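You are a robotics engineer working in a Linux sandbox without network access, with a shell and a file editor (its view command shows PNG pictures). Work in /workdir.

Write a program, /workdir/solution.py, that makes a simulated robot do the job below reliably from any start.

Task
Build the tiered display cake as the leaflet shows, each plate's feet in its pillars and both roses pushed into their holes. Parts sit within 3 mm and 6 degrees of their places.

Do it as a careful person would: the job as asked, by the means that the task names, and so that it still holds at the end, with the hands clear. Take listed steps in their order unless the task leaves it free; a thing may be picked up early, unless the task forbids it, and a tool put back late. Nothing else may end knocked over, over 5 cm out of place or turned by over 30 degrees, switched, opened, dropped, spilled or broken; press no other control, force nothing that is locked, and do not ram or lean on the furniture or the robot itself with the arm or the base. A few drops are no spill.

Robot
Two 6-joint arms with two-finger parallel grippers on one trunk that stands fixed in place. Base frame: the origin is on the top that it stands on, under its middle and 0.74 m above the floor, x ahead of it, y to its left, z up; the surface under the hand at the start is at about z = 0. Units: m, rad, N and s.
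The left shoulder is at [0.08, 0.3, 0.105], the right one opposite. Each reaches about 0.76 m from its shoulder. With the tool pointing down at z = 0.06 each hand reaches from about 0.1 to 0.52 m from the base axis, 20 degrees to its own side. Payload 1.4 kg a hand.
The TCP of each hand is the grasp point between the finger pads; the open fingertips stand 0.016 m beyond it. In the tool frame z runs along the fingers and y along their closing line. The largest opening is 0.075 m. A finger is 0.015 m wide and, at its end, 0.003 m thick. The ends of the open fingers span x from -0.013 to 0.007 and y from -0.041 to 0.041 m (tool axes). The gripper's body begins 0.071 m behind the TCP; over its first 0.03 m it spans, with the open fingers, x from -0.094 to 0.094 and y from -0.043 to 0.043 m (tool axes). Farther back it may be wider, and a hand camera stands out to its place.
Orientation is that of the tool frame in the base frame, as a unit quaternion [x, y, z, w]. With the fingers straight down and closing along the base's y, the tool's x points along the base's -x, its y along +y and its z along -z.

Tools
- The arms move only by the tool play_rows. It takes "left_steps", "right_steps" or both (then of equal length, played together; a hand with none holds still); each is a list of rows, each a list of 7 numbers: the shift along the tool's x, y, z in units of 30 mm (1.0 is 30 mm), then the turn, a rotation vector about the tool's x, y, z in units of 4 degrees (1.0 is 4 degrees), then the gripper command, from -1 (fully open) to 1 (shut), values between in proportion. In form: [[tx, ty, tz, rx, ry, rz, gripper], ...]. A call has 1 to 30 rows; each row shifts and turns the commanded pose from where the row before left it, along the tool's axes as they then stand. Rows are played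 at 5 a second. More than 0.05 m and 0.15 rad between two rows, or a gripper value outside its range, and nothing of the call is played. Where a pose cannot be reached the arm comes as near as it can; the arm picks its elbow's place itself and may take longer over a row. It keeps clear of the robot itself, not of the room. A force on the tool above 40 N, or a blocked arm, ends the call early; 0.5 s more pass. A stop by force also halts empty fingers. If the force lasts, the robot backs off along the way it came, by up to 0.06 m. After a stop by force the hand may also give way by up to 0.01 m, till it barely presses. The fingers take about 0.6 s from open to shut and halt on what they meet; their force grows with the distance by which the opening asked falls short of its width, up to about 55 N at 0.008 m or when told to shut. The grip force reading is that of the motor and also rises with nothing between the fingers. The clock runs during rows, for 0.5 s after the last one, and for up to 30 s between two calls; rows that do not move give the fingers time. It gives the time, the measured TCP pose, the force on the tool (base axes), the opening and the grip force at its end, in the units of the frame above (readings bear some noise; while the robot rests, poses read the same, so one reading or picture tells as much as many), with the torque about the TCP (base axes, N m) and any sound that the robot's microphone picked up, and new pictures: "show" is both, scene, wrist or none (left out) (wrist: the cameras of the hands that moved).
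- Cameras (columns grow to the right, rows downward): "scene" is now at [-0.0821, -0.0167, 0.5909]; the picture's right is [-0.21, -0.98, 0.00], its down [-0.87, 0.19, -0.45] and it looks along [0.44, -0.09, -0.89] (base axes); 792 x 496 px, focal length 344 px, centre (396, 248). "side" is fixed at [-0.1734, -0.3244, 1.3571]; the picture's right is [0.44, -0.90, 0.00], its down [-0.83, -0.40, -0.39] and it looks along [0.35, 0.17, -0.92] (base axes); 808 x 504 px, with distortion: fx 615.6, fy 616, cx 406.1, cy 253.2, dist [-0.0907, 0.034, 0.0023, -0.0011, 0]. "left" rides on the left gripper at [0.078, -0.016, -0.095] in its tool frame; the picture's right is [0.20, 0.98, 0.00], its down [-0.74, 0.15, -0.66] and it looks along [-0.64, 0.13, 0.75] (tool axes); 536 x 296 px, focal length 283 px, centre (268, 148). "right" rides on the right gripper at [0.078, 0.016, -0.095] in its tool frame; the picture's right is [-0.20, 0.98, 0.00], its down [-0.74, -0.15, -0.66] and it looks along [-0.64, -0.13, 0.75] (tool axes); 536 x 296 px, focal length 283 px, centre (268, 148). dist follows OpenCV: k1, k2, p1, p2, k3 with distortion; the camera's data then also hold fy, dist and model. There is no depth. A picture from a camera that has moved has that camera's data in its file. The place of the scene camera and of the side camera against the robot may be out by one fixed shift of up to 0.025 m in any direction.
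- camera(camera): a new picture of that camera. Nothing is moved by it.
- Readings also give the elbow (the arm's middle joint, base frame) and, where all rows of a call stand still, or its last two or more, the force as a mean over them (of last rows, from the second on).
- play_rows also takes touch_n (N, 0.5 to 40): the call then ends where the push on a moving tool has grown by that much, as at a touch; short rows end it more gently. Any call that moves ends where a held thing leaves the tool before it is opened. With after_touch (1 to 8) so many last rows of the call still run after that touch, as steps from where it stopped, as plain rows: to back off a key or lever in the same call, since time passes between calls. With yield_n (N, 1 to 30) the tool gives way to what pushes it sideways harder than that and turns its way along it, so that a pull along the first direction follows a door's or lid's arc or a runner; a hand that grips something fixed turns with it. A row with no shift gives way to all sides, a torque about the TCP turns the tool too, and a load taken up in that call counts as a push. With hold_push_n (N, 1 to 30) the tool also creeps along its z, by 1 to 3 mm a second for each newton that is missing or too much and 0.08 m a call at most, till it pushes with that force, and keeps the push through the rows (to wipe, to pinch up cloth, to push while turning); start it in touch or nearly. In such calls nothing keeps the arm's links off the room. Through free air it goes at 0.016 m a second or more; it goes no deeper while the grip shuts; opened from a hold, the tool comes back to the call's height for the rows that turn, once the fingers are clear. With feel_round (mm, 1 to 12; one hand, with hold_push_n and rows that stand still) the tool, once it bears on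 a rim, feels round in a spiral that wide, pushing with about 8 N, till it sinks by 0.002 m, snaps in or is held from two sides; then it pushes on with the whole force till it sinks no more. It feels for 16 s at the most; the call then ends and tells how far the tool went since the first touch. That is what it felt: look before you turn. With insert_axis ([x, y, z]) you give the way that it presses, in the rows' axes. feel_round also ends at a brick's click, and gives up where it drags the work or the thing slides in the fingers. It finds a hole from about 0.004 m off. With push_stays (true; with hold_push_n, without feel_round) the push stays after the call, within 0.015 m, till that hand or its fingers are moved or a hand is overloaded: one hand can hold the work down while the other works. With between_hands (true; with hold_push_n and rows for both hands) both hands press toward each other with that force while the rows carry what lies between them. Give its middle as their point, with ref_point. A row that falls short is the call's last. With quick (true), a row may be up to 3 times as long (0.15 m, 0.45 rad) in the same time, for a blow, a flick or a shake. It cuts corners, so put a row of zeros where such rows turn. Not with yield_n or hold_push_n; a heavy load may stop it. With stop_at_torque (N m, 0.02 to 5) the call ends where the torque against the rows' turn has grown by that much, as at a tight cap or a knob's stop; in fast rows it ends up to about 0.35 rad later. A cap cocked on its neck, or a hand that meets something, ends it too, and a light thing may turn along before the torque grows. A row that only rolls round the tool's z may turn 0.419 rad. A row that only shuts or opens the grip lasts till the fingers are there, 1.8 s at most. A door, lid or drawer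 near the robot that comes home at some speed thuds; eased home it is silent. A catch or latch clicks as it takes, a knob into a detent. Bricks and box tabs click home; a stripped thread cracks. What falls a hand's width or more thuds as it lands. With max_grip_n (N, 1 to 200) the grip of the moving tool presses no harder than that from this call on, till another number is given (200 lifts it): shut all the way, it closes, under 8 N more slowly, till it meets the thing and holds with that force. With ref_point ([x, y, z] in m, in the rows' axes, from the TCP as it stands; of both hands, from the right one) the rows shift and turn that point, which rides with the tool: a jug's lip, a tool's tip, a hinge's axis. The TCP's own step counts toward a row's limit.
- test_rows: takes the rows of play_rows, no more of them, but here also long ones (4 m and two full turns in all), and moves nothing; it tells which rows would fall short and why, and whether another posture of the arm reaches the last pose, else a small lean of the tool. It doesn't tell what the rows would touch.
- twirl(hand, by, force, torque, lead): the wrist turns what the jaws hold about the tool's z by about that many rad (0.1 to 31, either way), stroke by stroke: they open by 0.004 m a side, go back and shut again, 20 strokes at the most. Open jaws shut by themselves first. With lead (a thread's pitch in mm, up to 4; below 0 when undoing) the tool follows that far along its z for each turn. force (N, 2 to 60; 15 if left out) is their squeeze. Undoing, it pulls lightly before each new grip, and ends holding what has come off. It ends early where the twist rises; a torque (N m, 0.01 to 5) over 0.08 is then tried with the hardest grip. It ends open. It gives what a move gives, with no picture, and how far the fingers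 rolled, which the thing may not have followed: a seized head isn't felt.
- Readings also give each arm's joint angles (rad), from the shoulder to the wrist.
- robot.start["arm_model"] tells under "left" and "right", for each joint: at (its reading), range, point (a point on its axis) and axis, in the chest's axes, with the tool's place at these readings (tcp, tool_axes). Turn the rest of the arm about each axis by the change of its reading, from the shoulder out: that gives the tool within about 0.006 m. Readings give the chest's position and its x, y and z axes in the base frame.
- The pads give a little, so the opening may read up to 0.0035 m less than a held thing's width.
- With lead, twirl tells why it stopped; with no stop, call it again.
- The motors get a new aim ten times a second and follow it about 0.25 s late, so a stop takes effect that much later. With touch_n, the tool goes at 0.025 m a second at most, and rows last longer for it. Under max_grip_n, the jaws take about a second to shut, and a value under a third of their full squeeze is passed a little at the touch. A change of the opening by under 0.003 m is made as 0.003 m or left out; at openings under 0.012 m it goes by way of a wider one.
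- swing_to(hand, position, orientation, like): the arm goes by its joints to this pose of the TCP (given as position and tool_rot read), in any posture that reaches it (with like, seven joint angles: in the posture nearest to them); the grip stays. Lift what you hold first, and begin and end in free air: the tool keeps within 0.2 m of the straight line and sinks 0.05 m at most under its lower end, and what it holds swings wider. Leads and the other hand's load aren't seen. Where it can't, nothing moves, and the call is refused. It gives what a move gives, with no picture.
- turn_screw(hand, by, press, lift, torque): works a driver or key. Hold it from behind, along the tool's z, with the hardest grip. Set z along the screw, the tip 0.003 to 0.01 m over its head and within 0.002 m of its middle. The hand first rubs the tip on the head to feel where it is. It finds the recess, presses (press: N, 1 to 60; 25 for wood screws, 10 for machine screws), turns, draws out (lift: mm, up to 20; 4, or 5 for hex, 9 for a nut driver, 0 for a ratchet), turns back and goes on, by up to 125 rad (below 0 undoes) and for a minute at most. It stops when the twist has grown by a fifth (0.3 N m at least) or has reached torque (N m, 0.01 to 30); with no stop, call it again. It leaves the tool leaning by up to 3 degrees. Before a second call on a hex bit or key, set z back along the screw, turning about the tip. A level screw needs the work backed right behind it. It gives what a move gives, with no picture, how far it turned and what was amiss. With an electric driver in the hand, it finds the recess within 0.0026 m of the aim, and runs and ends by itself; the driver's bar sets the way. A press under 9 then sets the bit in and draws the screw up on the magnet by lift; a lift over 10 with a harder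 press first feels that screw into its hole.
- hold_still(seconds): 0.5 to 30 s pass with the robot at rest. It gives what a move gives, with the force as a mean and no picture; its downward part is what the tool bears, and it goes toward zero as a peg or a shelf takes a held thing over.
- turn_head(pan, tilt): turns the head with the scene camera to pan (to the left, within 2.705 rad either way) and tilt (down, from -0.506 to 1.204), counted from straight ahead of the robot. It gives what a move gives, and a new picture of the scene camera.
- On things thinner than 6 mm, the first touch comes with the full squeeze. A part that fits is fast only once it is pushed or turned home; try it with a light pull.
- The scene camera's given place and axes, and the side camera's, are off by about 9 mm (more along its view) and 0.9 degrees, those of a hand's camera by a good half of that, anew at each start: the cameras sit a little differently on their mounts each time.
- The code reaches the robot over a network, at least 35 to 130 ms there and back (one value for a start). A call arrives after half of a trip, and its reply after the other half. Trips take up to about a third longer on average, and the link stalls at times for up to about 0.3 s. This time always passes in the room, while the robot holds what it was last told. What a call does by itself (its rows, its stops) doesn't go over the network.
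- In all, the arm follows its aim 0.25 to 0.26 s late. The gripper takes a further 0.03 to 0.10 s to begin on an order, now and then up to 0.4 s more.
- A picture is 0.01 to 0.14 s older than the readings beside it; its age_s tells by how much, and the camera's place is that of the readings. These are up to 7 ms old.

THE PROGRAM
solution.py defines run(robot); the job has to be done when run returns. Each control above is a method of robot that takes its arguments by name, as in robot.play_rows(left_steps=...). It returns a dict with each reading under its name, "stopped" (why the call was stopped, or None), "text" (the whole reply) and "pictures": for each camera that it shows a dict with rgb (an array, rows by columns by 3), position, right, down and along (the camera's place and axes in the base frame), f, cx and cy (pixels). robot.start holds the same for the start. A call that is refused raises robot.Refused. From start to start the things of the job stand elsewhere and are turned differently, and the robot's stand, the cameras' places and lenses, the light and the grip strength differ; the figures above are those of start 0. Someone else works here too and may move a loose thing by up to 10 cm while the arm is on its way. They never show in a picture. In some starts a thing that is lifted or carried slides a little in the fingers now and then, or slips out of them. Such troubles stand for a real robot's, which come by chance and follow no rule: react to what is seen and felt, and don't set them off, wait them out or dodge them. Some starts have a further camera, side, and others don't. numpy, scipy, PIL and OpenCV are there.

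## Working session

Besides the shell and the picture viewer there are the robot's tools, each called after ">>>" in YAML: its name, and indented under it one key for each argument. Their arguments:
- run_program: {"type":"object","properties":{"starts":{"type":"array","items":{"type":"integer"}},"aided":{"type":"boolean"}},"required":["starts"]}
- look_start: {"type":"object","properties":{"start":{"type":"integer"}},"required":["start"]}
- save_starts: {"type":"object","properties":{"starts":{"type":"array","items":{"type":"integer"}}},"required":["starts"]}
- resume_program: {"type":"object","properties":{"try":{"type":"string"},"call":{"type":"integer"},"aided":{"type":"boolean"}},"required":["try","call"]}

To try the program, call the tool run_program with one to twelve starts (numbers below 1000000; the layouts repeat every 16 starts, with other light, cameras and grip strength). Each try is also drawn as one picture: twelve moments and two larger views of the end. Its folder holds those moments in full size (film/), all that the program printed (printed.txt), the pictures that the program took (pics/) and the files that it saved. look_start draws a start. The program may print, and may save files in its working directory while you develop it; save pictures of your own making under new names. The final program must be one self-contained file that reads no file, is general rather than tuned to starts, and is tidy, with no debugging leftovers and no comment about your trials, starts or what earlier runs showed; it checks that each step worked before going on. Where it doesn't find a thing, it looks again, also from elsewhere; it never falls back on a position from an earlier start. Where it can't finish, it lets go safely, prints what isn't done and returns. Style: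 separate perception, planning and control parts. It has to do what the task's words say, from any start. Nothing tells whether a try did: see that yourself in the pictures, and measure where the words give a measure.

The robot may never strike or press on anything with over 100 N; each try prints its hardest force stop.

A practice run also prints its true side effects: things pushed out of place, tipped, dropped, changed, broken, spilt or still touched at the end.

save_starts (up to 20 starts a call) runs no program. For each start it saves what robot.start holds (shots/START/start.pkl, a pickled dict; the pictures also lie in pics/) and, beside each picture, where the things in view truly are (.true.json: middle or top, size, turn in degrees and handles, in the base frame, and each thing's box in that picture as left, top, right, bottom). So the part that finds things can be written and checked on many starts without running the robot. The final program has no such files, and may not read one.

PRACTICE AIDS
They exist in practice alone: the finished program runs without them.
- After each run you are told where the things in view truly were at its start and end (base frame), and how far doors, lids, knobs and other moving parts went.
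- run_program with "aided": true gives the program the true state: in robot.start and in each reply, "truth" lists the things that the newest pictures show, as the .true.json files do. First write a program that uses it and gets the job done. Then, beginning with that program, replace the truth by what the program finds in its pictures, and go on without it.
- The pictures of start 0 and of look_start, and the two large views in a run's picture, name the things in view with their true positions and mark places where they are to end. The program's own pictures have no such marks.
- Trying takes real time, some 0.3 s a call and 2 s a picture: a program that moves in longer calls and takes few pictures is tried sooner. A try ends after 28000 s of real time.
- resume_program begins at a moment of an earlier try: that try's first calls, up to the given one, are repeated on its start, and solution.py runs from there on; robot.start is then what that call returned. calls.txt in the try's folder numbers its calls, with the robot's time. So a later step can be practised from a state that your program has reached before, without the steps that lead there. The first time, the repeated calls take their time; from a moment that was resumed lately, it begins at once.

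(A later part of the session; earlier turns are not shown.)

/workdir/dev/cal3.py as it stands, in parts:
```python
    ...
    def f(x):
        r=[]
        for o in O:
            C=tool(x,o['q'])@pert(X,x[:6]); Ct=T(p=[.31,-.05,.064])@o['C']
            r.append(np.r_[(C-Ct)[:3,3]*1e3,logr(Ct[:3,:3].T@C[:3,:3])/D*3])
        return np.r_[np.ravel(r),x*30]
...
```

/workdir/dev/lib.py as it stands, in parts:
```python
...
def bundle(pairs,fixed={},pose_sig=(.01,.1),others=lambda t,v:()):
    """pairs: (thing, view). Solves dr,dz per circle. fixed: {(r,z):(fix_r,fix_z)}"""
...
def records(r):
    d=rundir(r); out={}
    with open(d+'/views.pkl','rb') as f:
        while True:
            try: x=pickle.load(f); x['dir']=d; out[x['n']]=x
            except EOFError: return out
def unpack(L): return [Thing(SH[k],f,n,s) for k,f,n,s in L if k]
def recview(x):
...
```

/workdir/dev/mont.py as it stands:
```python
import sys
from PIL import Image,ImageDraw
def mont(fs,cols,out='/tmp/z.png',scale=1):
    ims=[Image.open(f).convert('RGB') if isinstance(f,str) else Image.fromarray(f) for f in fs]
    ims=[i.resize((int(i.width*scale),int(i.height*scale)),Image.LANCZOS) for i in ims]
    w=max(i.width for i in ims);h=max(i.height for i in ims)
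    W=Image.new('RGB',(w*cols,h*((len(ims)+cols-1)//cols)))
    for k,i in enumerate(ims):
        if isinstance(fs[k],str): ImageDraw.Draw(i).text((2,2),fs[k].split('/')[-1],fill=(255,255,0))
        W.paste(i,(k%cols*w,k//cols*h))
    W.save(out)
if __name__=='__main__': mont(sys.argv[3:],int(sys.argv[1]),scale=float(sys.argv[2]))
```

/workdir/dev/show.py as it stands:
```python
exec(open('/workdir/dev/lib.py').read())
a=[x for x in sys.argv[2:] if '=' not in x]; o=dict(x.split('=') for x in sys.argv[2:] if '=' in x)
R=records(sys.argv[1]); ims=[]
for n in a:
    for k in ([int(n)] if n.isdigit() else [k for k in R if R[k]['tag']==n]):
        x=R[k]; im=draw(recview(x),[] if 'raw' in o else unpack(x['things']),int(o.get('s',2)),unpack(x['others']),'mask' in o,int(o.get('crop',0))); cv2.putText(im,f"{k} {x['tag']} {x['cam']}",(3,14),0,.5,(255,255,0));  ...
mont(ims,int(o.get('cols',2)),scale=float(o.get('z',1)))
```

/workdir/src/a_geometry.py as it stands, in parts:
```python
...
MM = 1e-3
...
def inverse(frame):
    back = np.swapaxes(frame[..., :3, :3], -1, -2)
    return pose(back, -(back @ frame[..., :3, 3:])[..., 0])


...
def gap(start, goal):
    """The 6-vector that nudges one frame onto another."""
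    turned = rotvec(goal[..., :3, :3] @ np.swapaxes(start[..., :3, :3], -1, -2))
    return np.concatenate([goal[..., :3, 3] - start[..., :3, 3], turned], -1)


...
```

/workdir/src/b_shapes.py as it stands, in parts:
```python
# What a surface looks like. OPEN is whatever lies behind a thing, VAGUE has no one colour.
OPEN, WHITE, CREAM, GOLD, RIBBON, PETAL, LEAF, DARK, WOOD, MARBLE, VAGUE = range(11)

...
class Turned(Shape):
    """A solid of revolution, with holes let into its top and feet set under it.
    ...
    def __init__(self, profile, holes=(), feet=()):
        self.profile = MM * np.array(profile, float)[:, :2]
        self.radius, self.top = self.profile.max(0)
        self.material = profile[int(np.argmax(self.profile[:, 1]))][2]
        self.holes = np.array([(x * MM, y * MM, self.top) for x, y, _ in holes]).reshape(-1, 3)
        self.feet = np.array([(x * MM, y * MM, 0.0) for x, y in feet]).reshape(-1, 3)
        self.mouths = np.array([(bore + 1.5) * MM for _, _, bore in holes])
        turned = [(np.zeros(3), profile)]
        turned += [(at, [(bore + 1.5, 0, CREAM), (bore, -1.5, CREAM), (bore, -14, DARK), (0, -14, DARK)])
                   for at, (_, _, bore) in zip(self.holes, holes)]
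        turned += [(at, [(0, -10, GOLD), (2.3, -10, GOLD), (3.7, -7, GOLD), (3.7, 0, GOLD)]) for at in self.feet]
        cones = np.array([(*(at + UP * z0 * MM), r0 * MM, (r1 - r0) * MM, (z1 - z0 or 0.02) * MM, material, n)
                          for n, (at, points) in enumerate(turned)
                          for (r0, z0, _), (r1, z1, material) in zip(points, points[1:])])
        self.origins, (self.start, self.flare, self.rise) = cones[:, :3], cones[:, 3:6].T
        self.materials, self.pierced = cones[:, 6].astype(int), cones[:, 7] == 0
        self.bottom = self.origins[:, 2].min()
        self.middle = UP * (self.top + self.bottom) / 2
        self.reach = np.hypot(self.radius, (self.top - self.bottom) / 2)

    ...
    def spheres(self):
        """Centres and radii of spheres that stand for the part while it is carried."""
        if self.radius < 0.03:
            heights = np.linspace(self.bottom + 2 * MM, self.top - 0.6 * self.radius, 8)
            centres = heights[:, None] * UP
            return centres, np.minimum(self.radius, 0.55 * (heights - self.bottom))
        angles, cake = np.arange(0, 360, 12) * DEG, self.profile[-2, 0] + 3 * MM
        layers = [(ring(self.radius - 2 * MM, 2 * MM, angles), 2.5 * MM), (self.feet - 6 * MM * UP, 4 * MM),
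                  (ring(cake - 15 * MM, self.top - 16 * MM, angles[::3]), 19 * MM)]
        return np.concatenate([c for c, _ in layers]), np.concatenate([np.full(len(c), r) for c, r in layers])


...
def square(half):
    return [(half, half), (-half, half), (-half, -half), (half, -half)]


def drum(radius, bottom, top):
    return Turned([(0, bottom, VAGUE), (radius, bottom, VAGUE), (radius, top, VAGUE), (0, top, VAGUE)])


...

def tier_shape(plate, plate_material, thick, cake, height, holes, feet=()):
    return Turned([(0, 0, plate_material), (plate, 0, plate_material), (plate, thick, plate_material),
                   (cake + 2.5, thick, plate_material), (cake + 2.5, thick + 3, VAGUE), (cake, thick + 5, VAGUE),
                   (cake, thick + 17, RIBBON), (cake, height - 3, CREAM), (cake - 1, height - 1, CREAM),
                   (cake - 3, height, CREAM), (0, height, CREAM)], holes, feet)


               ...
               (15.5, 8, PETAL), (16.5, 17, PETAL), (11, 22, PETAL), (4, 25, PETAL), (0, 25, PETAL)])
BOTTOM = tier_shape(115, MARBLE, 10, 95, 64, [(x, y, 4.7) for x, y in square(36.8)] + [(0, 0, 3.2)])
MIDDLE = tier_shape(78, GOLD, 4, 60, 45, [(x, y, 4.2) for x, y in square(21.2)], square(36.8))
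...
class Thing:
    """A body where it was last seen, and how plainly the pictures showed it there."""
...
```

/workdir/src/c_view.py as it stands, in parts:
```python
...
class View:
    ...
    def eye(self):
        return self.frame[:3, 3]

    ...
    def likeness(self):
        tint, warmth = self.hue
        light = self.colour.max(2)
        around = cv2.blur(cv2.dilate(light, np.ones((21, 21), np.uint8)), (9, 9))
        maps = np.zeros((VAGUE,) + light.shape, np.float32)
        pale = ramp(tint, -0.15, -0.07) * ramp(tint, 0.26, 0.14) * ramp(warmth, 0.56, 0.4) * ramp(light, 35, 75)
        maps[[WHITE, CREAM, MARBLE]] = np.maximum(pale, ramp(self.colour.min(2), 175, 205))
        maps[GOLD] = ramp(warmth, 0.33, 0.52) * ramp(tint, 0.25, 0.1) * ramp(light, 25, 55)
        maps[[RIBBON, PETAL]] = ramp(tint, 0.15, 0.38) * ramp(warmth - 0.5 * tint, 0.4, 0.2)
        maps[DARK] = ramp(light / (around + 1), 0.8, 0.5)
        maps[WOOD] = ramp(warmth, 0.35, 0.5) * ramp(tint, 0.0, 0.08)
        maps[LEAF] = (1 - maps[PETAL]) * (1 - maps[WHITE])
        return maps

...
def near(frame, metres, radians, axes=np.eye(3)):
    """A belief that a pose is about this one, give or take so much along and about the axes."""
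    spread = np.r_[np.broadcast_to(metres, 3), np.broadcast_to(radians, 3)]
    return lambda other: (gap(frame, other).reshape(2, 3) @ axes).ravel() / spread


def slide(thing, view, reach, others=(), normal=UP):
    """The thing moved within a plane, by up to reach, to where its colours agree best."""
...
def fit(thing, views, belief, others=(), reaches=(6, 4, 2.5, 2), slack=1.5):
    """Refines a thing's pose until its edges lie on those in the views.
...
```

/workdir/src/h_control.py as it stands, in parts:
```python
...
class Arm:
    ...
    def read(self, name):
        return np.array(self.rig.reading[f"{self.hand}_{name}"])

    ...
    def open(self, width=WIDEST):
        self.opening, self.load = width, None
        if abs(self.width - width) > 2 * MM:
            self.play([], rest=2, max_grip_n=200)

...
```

```bash
cd /workdir && grep stock runs/011_start6/log.txt; python3 dev/show.py 011_start6 25 26 28 30 34 35 36 38 s=2 cols=2 z=.85
```

```text
c54 stock [<pink rose [0.2049 0.1742 0.019 ] tilt 0.0 az -138 s 0.95> <red rose [0.4142 0.0695 0.0119] tilt 54.0 az 172 s 0.95> <tall pillar [0.1207 0.2079 0.0307] tilt 0.3 az 68 s 0.69> <tall pillar [0.2992 0.2717 0.0099] tilt 91.1 az 80 s 0.71> <tall pillar [0.1374 0.0314 0.0306] tilt 0.5 az 100 s 0.70> <tall pillar [0.4167 0.1407 0.0313] tilt 0.2 az 20 s 0.67> <short pillar [0.3352 0.3116 0.009 ] tilt 89.8 az 121 s 0.72> <short pillar [ 0.1987 -0.0308  0.0082] tilt 89.9 az -66 s 0.72> <short pillar [0.2005 0.1021 0.0084] tilt 89.9 az 85 s 0.69> <short pillar [ 0.412  -0.0133  0.0079] tilt 89.6 az -142 s 0.67>]  #23
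```

View /tmp/z.png

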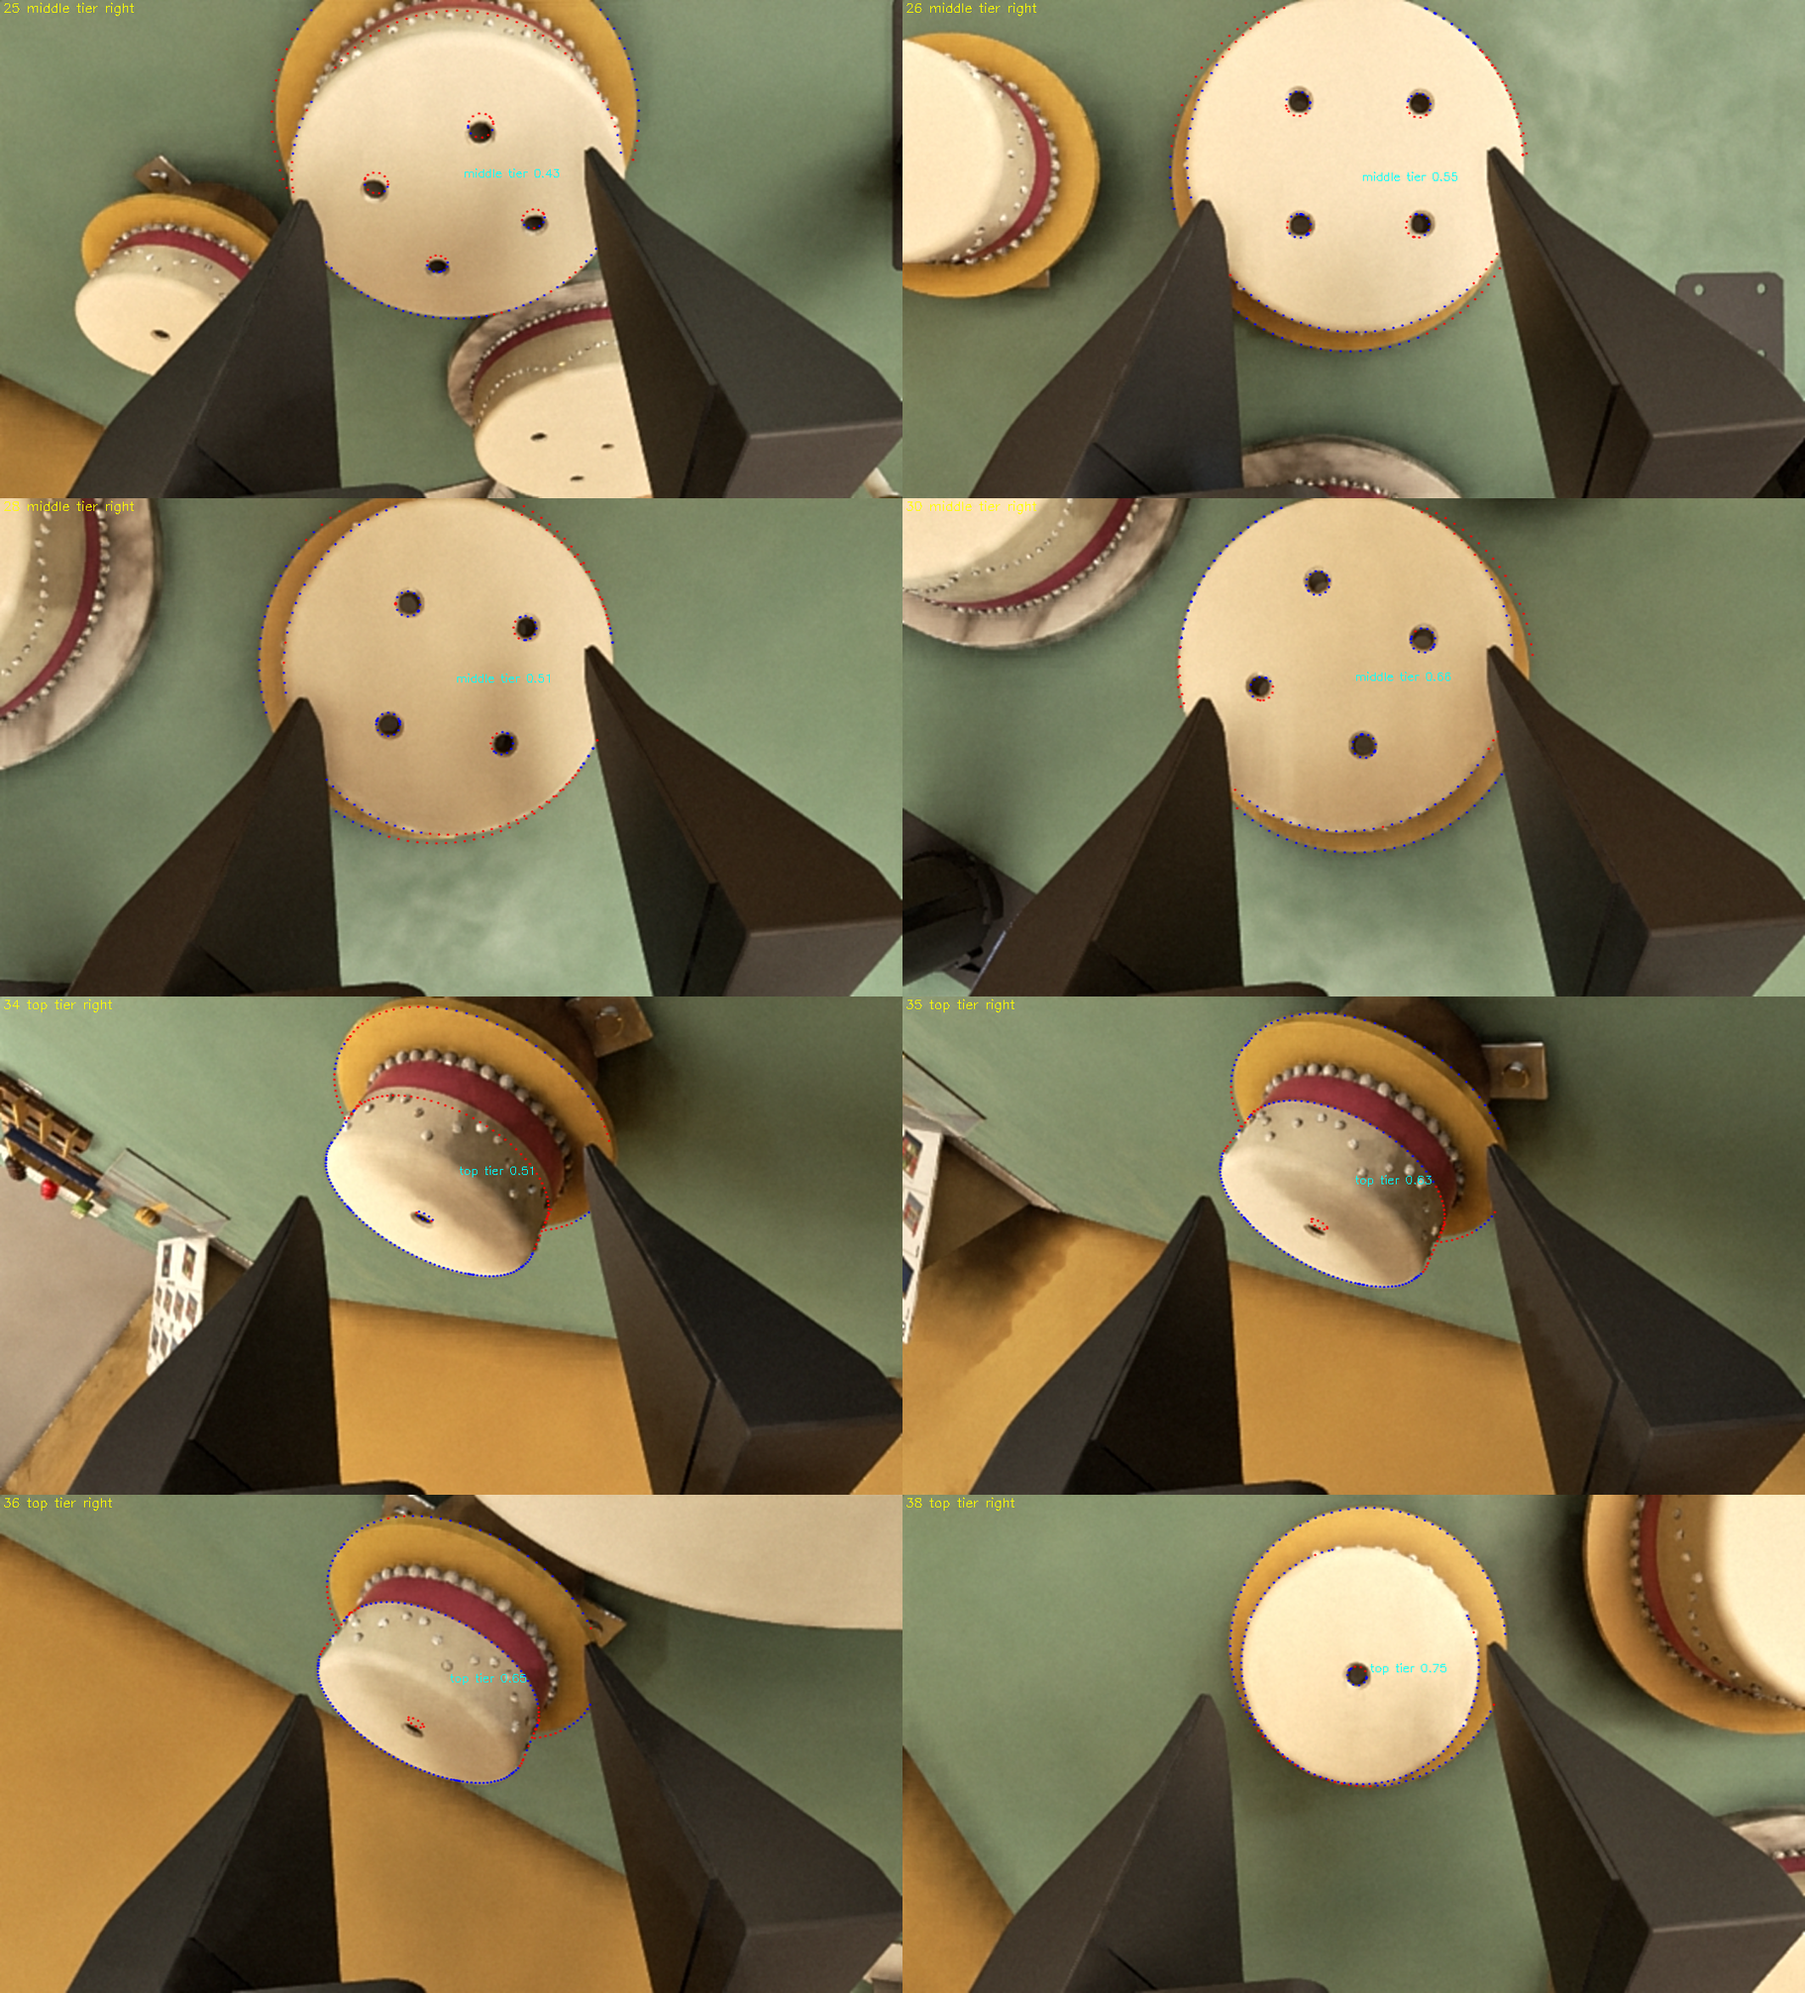

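```bash
cd /workdir && cat > /tmp/a.py <<'E'
exec(open('/workdir/dev/lib.py').read())
R=records('011_start6')
def ts(plate,thick,cake,height,rib,holes,feet):
    return Turned([(0, 0, GOLD), (plate, 0, GOLD), (plate, thick, GOLD),
                   (cake + 2.5, thick, GOLD), (cake + 2.5, thick + 3, VAGUE), (cake, thick + 5, VAGUE),
                   (cake, rib, RIBBON), (cake, height - 3, CREAM), (cake - 1, height - 1, CREAM),
                   (cake - 3, height, CREAM), (0, height, CREAM)], holes, feet)
for tag,first,sh in (('middle tier',21,ts(78,5,62.5,45,19,[(x,y,4.2) for x,y in square(21.2)],square(36.8))),('top tier',22,ts(55,5,41,39,18,[(0,0,3.2)],square(21.2)))):
    t0=Thing(sh,unpack(R[first]['things'])[0].frame); P=[]
    for x in R.values():
        if x['tag']==tag:
            v=recview(x); f=fit(slide(t0,v,.01),[v],near(t0.frame,.004,.008)); P.append((f,v)); print(round(f.score,2),gap(t0.frame,f.frame)*1e3)
    bundle(P,{(sh.radius*1e3,0.0):(1,1),(sh.radius*1e3,5.0):(1,0)},(.002,.008))
E
python3 /tmp/a.py
```

```text
0.64 [ -0.703  -0.548  -2.138 -16.947  -8.209   0.024]
0.65 [-1.071 -0.506 -3.024 -4.649 -6.453  1.151]
0.71 [ -1.352   0.032  -3.532 -16.146   4.41    9.028]
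0.66 [-0.382  0.407 -2.457 -7.656 -8.987 -2.707]
0.68 [ -0.609  -1.516  -2.708 -16.051 -11.153   0.74 ]
0.71 [-1.678 -1.898 -2.198 -8.718 -4.107  1.428]
0.73 [-0.567  1.834 -2.855  1.144 -2.261  2.233]
0.6 [-0.66   0.379 -2.863 -8.114 -4.086  0.268]
views 8 holes +0.61±0.06 feet +0.00±4.47
  ( 78.0,  0.0) -> r 78.00±0.00 z -0.00±0.00  n 47 plain 0.65 med 0.12
  ( 65.0,  5.0) -> r 66.24±2.96 z 6.04±3.47  n 1 plain 0.98 med 0.07
  ( 78.0,  5.0) -> r 78.00±0.00 z 2.62±0.67  n 293 plain 0.79 med 0.10
  ( 62.5, 10.0) -> r 63.10±3.28 z 10.03±4.47  n 1 plain 0.05 med 1.14
  ( 62.5, 19.0) -> r 62.09±0.19 z 18.24±0.94  n 147 plain 0.53 med 0.13
  (  4.2, 31.0) -> r 3.98±0.36 z 33.00±3.62  n 6 plain 0.87 med 0.55
  ( 62.5, 42.0) -> r 61.64±0.13 z 43.86±0.71  n 300 plain 0.82 med 0.11
  (  4.2, 43.5) -> r 3.70±0.04 z 45.37±0.64  n 378 plain 0.97 med 0.22
  ( 61.5, 44.0) -> r 61.14±0.26 z 44.86±0.69  n 271 plain 0.91 med 0.07
  (  5.7, 45.0) -> r 4.03±2.86 z 46.02±2.48  n 7 plain 0.99 med 0.05
0.62 [ -0.24   -0.138  -2.49  -10.17  -12.645  -0.016]
0.66 [ -1.267   2.199  -2.155 -13.215  -4.269   0.012]
0.55 [  2.484  -3.766  -0.695 -28.186 -13.784   0.054]
0.58 [  3.532  -4.43   -0.313 -20.235 -21.84   -0.177]
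0.59 [  6.071  -1.154  -0.314  -8.169 -28.038   0.025]
0.59 [ 0.12   0.764 -3.794 -5.453 -6.801  0.006]
0.63 [ -2.038  -0.888  -3.038 -13.733   0.196   0.017]
views 7 holes +0.00±4.47 feet +0.02±4.46
  (  3.7, -7.0) -> r 3.81±3.68 z -6.84±2.67  n 1 plain 0.98 med 0.01
  ( 55.0,  0.0) -> r 55.00±0.00 z 0.00±0.00  n 108 plain 0.33 med 0.54
  ( 55.0,  5.0) -> r 55.00±0.00 z 2.08±0.46  n 472 plain 0.75 med 0.15
  ( 43.5,  8.0) -> r 41.49±0.54 z 7.85±4.45  n 6 plain 0.73 med 0.37
  ( 41.0, 10.0) -> r 40.71±1.70 z 9.93±4.36  n 2 plain 0.09 med 0.05
  ( 41.0, 18.0) -> r 39.94±0.21 z 17.33±0.31  n 144 plain 0.70 med 0.10
  (  3.2, 25.0) -> r 2.75±0.70 z 24.97±4.46  n 1 plain 0.92 med 0.01
  ( 41.0, 36.0) -> r 38.76±0.13 z 37.31±0.55  n 405 plain 0.86 med 0.19
  (  3.2, 37.5) -> r 3.37±0.10 z 38.24±0.39  n 56 plain 0.87 med 0.21
  ( 40.0, 38.0) -> r 38.37±0.22 z 38.38±0.42  n 109 plain 0.95 med 0.13
  (  4.7, 39.0) -> r 4.87±2.71 z 39.90±1.43  n 11 plain 0.96 med 0.09
  ( 38.0, 39.0) -> r 37.91±1.48 z 38.63±0.76  n 100 plain 0.95 med 0.04
```

```bash
cd /workdir && sed -i 's/ts(78,5,62.5,45,19,\[(x,y,4.2) for x,y in square(21.2)\]/ts(78,3,62,45,17.5,[(x,y,3.9) for x,y in square(21.9)]/; s/ts(55,5,41,39,18,\[(0,0,3.2)\]/ts(55,3,39.5,39,17,[(0,0,3.3)]/; s/5.0):(1,0)/3.0):(1,1)/; s/0.0):(1,1),/0.0):(1,0),/' /tmp/a.py && python3 /tmp/a.py; python3 dev/show.py 011_start6 34 35 s=5 crop=200 cols=2 raw=1 2>&1 | tail -1; cat > /tmp/b.py <<'E'
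exec(open('/workdir/dev/lib.py').read())
R=records('011_start6')
mont([cv2.resize(recview(R[n]).rgb[0:180,180:400],None,fx=4,fy=4,interpolation=cv2.INTER_CUBIC) for n in (35,36)],2)
E
python3 /tmp/b.py
```

```text
0.77 [ -0.915  -0.391  -1.463 -12.225  -5.525   0.547]
0.77 [ -1.291  -0.95   -1.836 -11.181  -1.827   3.191]
0.81 [ -1.186   0.208  -2.231 -13.683   3.994   6.19 ]
0.81 [-0.648  0.508 -1.521 -6.358 -3.884  0.959]
0.83 [ -0.698  -1.289  -1.37  -16.894  -7.217   0.174]
0.81 [ -1.909  -1.896  -1.356 -12.255  -1.294   1.517]
0.85 [-0.642  1.606 -1.58  -1.964 -3.95   5.42 ]
0.71 [-0.411  0.518 -2.12  -9.531 -5.078  3.234]
views 8 holes -0.04±0.06 feet +0.30±2.33
  (  2.3,-10.0) -> r 2.02±2.77 z -9.91±4.33  n 1 plain 0.96 med 0.01
  (  3.7, -7.0) -> r 3.71±3.13 z -7.00±4.38  n 1 plain 0.95 med 0.00
  ( 78.0,  0.0) -> r 78.00±0.00 z 0.20±1.75  n 51 plain 0.66 med 0.12
  ( 78.0,  3.0) -> r 78.00±0.00 z 3.00±0.00  n 292 plain 0.80 med 0.11
  ( 64.5,  6.0) -> r 65.95±0.92 z 6.21±4.43  n 2 plain 0.52 med 1.38
  ( 62.0,  8.0) -> r 62.21±1.80 z 8.00±4.47  n 2 plain 0.08 med 0.67
  ( 62.0, 17.5) -> r 62.08±0.19 z 17.98±0.80  n 147 plain 0.53 med 0.13
  (  3.9, 31.0) -> r 4.03±0.49 z 32.90±1.46  n 3 plain 0.98 med 0.15
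  ( 62.0, 42.0) -> r 61.73±0.13 z 43.83±0.48  n 298 plain 0.84 med 0.12
  (  3.9, 43.5) -> r 3.81±0.04 z 45.28±0.35  n 345 plain 0.98 med 0.16
  ( 61.0, 44.0) -> r 61.02±0.26 z 45.24±0.42  n 271 plain 0.92 med 0.07
  (  5.4, 45.0) -> r 4.27±2.86 z 46.24±2.41  n 7 plain 0.99 med 0.05
0.7 [ -0.371  -0.13    0.254 -12.168 -17.913   0.005]
0.76 [ -1.289   2.32    0.877 -14.643  -5.732   0.005]
0.66 [  0.412  -0.301   1.56  -15.091  -8.695   0.008]
0.68 [  0.536  -1.937   1.784 -11.513 -12.455   0.003]
0.7 [  1.41   -1.2     2.082 -10.169 -11.634   0.009]
0.73 [ 0.045  1.013 -0.122 -5.308 -2.744  0.001]
0.76 [ -2.006  -0.717   0.1   -16.637   1.87   -0.001]
views 7 holes +0.00±4.47 feet +0.23±3.67
  (  3.7, -7.0) -> r 3.90±3.87 z -6.77±3.65  n 1 plain 0.16 med 0.06
  ( 55.0,  0.0) -> r 55.00±0.00 z 3.25±0.44  n 110 plain 0.46 med 0.16
  ( 55.0,  3.0) -> r 55.00±0.00 z 3.00±0.00  n 487 plain 0.73 med 0.10
  ( 42.0,  6.0) -> r 41.59±0.47 z 6.19±4.29  n 8 plain 0.75 med 0.12
  ( 39.5,  8.0) -> r 39.31±2.62 z 7.94±4.32  n 1 plain 0.06 med 0.11
  ( 39.5, 17.0) -> r 39.24±0.20 z 18.95±0.38  n 144 plain 0.71 med 0.10
  (  3.3, 25.0) -> r 4.23±0.69 z 25.07±4.46  n 1 plain 0.97 med 0.03
  ( 39.5, 36.0) -> r 38.83±0.11 z 37.85±0.39  n 398 plain 0.84 med 0.16
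  (  3.3, 37.5) -> r 3.35±0.10 z 39.68±0.30  n 56 plain 0.93 med 0.30
  ( 38.5, 38.0) -> r 37.81±0.19 z 40.04±0.25  n 113 plain 0.94 med 0.08
  (  4.8, 39.0) -> r 4.29±3.34 z 41.11±1.60  n 10 plain 0.93 med 0.09
  ( 36.5, 39.0) -> r 36.69±1.27 z 40.65±0.55  n 106 plain 0.96 med 0.05
IndexError: list index out of range
```

View /tmp/z.png

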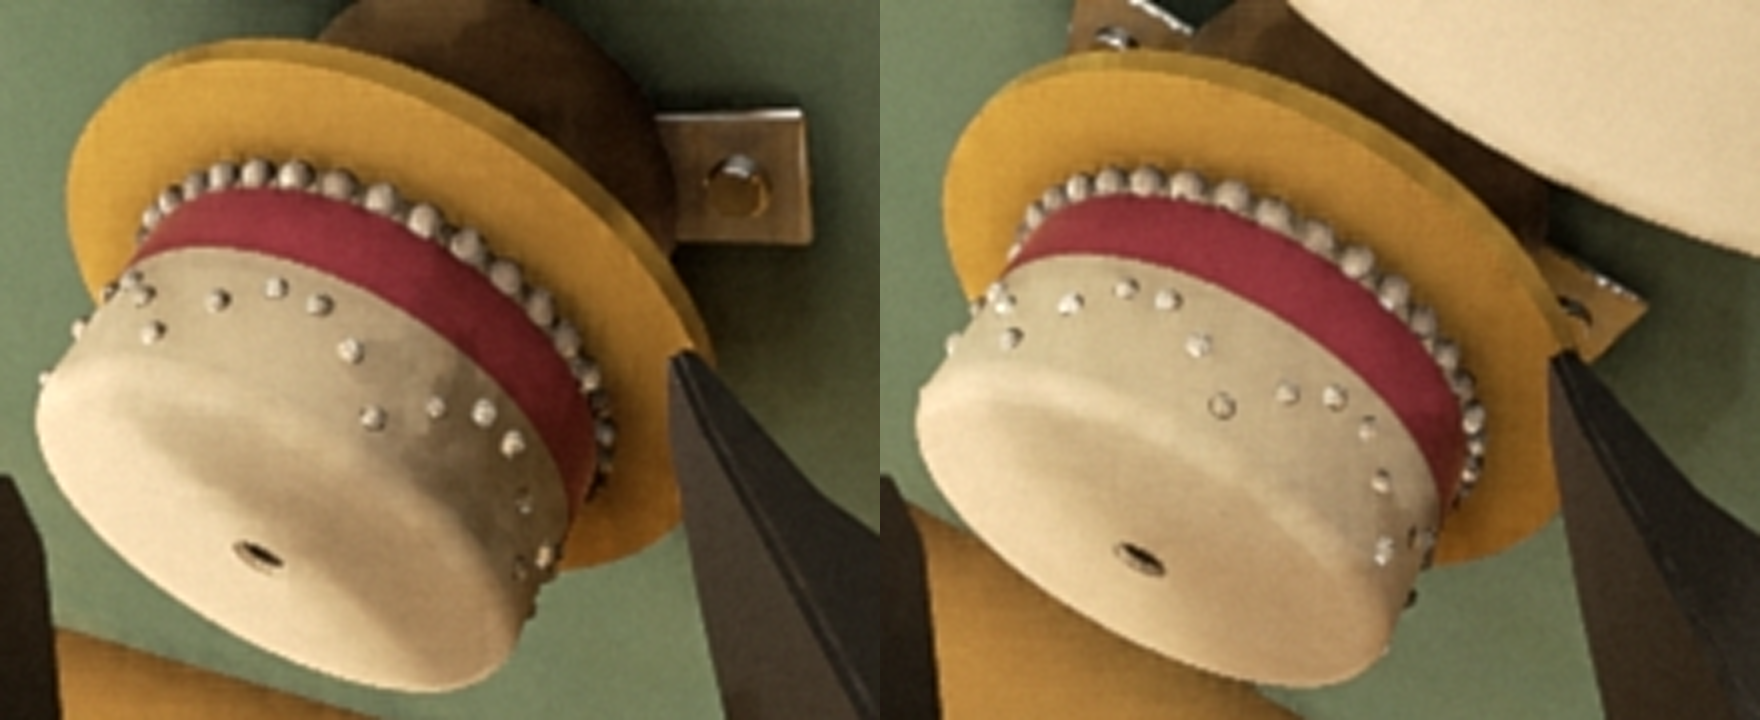

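```bash
cd /workdir && python3 - <<'E'
p='src/b_shapes.py'; s=open(p).read()
s=s.replace("OPEN, WHITE, CREAM, GOLD, RIBBON, PETAL, LEAF, DARK, WOOD, MARBLE, VAGUE = range(11)","OPEN, WHITE, CREAM, GOLD, RIM, RIBBON, PETAL, LEAF, DARK, WOOD, MARBLE, VAGUE = range(12)")
a=s.index("def tier_shape"); b=s.index("TALL =")
s=s[:a]+'''def tier_shape(plate, thick, cake, ribbon, height, holes, feet=()):
    face, edge = (GOLD, RIM) if feet else (MARBLE, MARBLE)
    return Turned([(0, 0, face), (plate, 0, face), (plate, thick, edge), (cake + 2.5, thick, face),
                   (cake + 2.5, thick + 3, VAGUE), (cake, thick + 5, VAGUE), (cake, ribbon, RIBBON),
                   (cake, height - 3, CREAM), (cake - 1, height - 1, CREAM), (cake - 3, height, CREAM),
                   (0, height, CREAM)], holes, feet)


'''+s[b:]
a=s.index("BOTTOM ="); b=s.index("RACK =")
s=s[:a]+'''BOTTOM = tier_shape(115, 10, 95, 27, 64, [(x, y, 4.7) for x, y in square(36.8)] + [(0, 0, 3.2)])
MIDDLE = tier_shape(78, 3, 61.9, 18.5, 47, [(x, y, 3.8) for x, y in square(21.9)], square(36.8))
TOP = tier_shape(55, 3, 39, 19, 41, [(0, 0, 3.3)], square(21.9))
STAND_HEIGHT = 43 * MM
STANDS = {MIDDLE: drum(60, -43, 0), TOP: drum(40, -43, 0)}
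'''+s[b:]
s=s.replace("[(0, -10, GOLD), (2.3, -10, GOLD), (3.7, -7, GOLD), (3.7, 0, GOLD)]","[(0, -8, GOLD), (2.3, -8, GOLD), (3.7, -5, GOLD), (3.7, 0, GOLD)]").replace("self.feet - 6 * MM","self.feet - 4 * MM")
open(p,'w').write(s)
p='src/c_view.py'; s=open(p).read()
s=s.replace("maps[GOLD] =","maps[[GOLD, RIM]] =")
open(p,'w').write(s)
E
cat > /tmp/a.py <<'E'
exec(open('/workdir/dev/lib.py').read())
R=records('011_start6'); S=[]
for tag,first,sh in (('middle tier',21,MIDDLE),('top tier',22,TOP)):
    t0=Thing(sh,unpack(R[first]['things'])[0].frame); t0.frame[2,3]=.0465; P=[]
    for x in R.values():
        if x['tag']==tag:
            v=recview(x); f=fit(slide(t0,v,.01),[v],near(t0.frame,.02,.05)); P.append((f,v)); print(round(f.score,2),gap(t0.frame,f.frame)*1e3,np.sqrt(np.diag(f.covariance))*1e3); S.append((x,v,f))
    bundle(P,{(sh.radius*1e3,0.0):(1,0),(sh.radius*1e3,3.0):(1,1)},(.002,.008))
for x in R.values():
    if x['tag']=='cal' and x['cam']=='right':
        v=recview(x); t=unpack(x['things'])[0]; S.append((x,v,fit(t,[v],near(t.frame,.02,.06))))
pickle.dump([(x['q'][1],[BOTTOM,MIDDLE,TOP].index(f.shape),inverse(v.frame)@f.frame,np.kron(np.eye(2),v.frame[:3,:3].T)@f.covariance@np.kron(np.eye(2),v.frame[:3,:3]),f.frame,v.frame) for x,v,f in S],open('/tmp/S.pkl','wb'))
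E
python3 /tmp/a.py; cat dev/cal3.py
```

```text
0.82 [-0.982 -0.392 -1.155 -9.808 -1.886 -0.433] [0.103 0.1   0.139 1.938 1.932 4.021]
0.79 [ -1.44   -1.212  -1.407 -15.976   0.936   3.61 ] [0.08  0.104 0.168 2.594 2.193 3.371]
0.84 [ -0.973   0.386  -1.728 -11.129  -0.872   8.37 ] [0.072 0.08  0.154 2.461 2.43  2.824]
0.81 [-0.793  0.485 -1.196 -7.928 -2.511  0.408] [0.095 0.069 0.157 1.997 2.303 3.333]
0.86 [ -0.755  -1.073  -0.926 -11.831  -5.297   1.131] [0.082 0.073 0.162 2.459 2.747 3.242]
0.78 [ -1.892  -1.933  -1.181 -13.836  -1.866   1.262] [0.101 0.078 0.153 2.664 2.484 3.386]
0.87 [-0.703  1.308 -1.096 -8.851 -2.637  5.368] [0.073 0.079 0.159 2.81  2.327 3.222]
0.72 [-0.085  0.623 -1.659 -8.567 -8.664  4.474] [0.118 0.072 0.171 2.155 2.531 3.615]
views 8 holes -0.02±0.06 feet -0.19±2.78
  (  3.7, -5.0) -> r 3.84±3.67 z -5.05±4.37  n 1 plain 0.94 med 0.01
  ( 78.0,  0.0) -> r 78.00±0.00 z 0.75±1.89  n 49 plain 0.69 med 0.10
  ( 78.0,  3.0) -> r 78.00±0.00 z 3.00±0.00  n 320 plain 0.78 med 0.09
  ( 64.4,  6.0) -> r 64.28±0.75 z 5.99±1.33  n 4 plain 0.75 med 0.14
  ( 61.9,  8.0) -> r 63.01±1.65 z 8.03±4.47  n 2 plain 0.09 med 0.60
  ( 61.9, 18.5) -> r 62.06±0.19 z 18.25±0.76  n 150 plain 0.53 med 0.15
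  (  3.8, 33.0) -> r 3.89±0.59 z 32.91±1.59  n 4 plain 0.96 med 0.66
  ( 61.9, 44.0) -> r 61.72±0.13 z 44.27±0.46  n 291 plain 0.87 med 0.11
  (  3.8, 45.5) -> r 3.81±0.04 z 45.57±0.33  n 345 plain 0.98 med 0.16
  ( 60.9, 46.0) -> r 61.01±0.25 z 45.67±0.40  n 273 plain 0.92 med 0.07
  (  5.3, 47.0) -> r 4.80±2.46 z 47.02±2.16  n 10 plain 0.99 med 0.05
0.73 [ -0.234  -0.25   -0.604  -8.784 -12.554   0.004] [ 0.069  0.064  0.178  2.548  2.832 49.931]
0.77 [-1.299  2.151 -0.05  -6.91  -7.478  0.002] [ 0.058  0.079  0.173  3.242  2.294 49.935]
0.75 [ -0.192   0.805  -0.53  -15.286  -9.286   0.006] [ 0.103  0.199  0.134  2.522  2.11  49.929]
0.75 [ -0.517  -0.988  -0.288 -11.637 -12.523   0.006] [ 0.171  0.173  0.137  2.239  2.261 49.93 ]
0.74 [  0.061  -1.147  -0.003 -10.316 -12.205   0.009] [ 0.243  0.059  0.141  1.898  2.512 49.931]
0.72 [  0.001   1.062  -0.974 -12.301  -7.725   0.003] [ 0.063  0.062  0.154  2.26   2.427 49.932]
0.77 [ -2.087  -0.808  -0.729 -12.042  -4.324   0.001] [ 0.064  0.058  0.158  2.483  2.646 49.933]
views 7 holes +0.00±4.47 feet +0.00±4.47
  ( 55.0,  0.0) -> r 55.00±0.00 z -1.13±0.14  n 105 plain 0.63 med 0.08
  ( 55.0,  3.0) -> r 55.00±0.00 z 3.00±0.00  n 577 plain 0.74 med 0.09
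  ( 41.5,  6.0) -> r 41.46±0.46 z 5.81±4.27  n 11 plain 0.67 med 0.56
  ( 39.0, 19.0) -> r 39.31±0.20 z 18.80±0.22  n 144 plain 0.71 med 0.09
  ( 39.0, 38.0) -> r 38.77±0.11 z 38.11±0.38  n 420 plain 0.84 med 0.16
  (  3.3, 39.5) -> r 3.35±0.09 z 39.63±0.24  n 61 plain 0.92 med 0.19
  ( 38.0, 40.0) -> r 37.88±0.20 z 39.92±0.23  n 101 plain 0.96 med 0.08
  (  4.8, 41.0) -> r 4.71±3.64 z 41.19±1.71  n 9 plain 0.99 med 0.06
  ( 36.0, 41.0) -> r 36.58±1.24 z 40.62±0.53  n 106 plain 0.96 med 0.05
__name__='x'
exec(open('/workdir/dev/cal1.py').read())
res=pickle.load(open('/tmp/cal.pkl','rb'))
CAL={}
def readM(o,h): return T(Rot.from_quat(o[h+'_tool_rot']).as_matrix(),o[h+'_position'])
for run,out in res.items():
  for h in BASE:
    O=[o for o in out if o['h']==h and o['rms']<.2 and abs(o['R']-.0941)<.0006]
    for o in O: o['M']=readM(o['last'],h); o['q']=ik(h,o['M'])
    Xs=[np.linalg.inv(o['M'])@T(p=(.31,-.05,.064))@o['C0'] for o in O]; X=T(Rot.from_matrix([x[:3,:3] for x in Xs]).mean().as_matrix(),np.mean([x[:3,3] for x in Xs],0))
    def tool(x,q,h=h): return T(rotv([x[14],x[15],0]),x[11:14])@fk(h,q+np.r_[x[6:11],0])
    def f(x):
        r=[]
        for o in O:
            C=tool(x,o['q'])@pert(X,x[:6]); Ct=T(p=[.31,-.05,.064])@o['C']
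            r.append(np.r_[(C-Ct)[:3,3]*1e3,logr(Ct[:3,:3].T@C[:3,:3])/D*3])
        return np.r_[np.ravel(r),x*30]
    x=lsq(f,np.zeros(16)).x
    CAL[run[14:],h]=(lambda o,x=x,tool=tool,h=h:tool(x,ik(h,readM(o,h))),pert(X,x[:6]),X)
def ortho(rgb,C,O,u,v,ur,vr,s,gam=.55,grid=.01):
    U,V=np.meshgrid(np.arange(*ur,1/s),np.arange(*vr,1/s))
    p=proj(C,O+U[...,None]*u+V[...,None]*v).astype(np.float32)
    im=(255*(cv2.remap(rgb,p[...,0],p[...,1],cv2.INTER_CUBIC)/255)**gam).astype('uint8')
    ov=im.copy()
    for k in np.arange(np.ceil(ur[0]/grid),ur[1]/grid):
        X=int((k*grid-ur[0])*s); cv2.line(ov,(X,0),(X,9999),(0,255,255),1); cv2.putText(im,str(int(round(k*grid*1e3))),(X,12),0,.4,(0,0,255))
    for k in np.arange(np.ceil(vr[0]/grid),vr[1]/grid):
        Y=int((k*grid-vr[0])*s); cv2.line(ov,(0,Y),(9999,Y),(0,255,255),1); cv2.putText(im,str(int(round(k*grid*1e3))),(0,Y),0,.4,(0,0,255))
    return cv2.addWeighted(im,.8,ov,.2,0)
```

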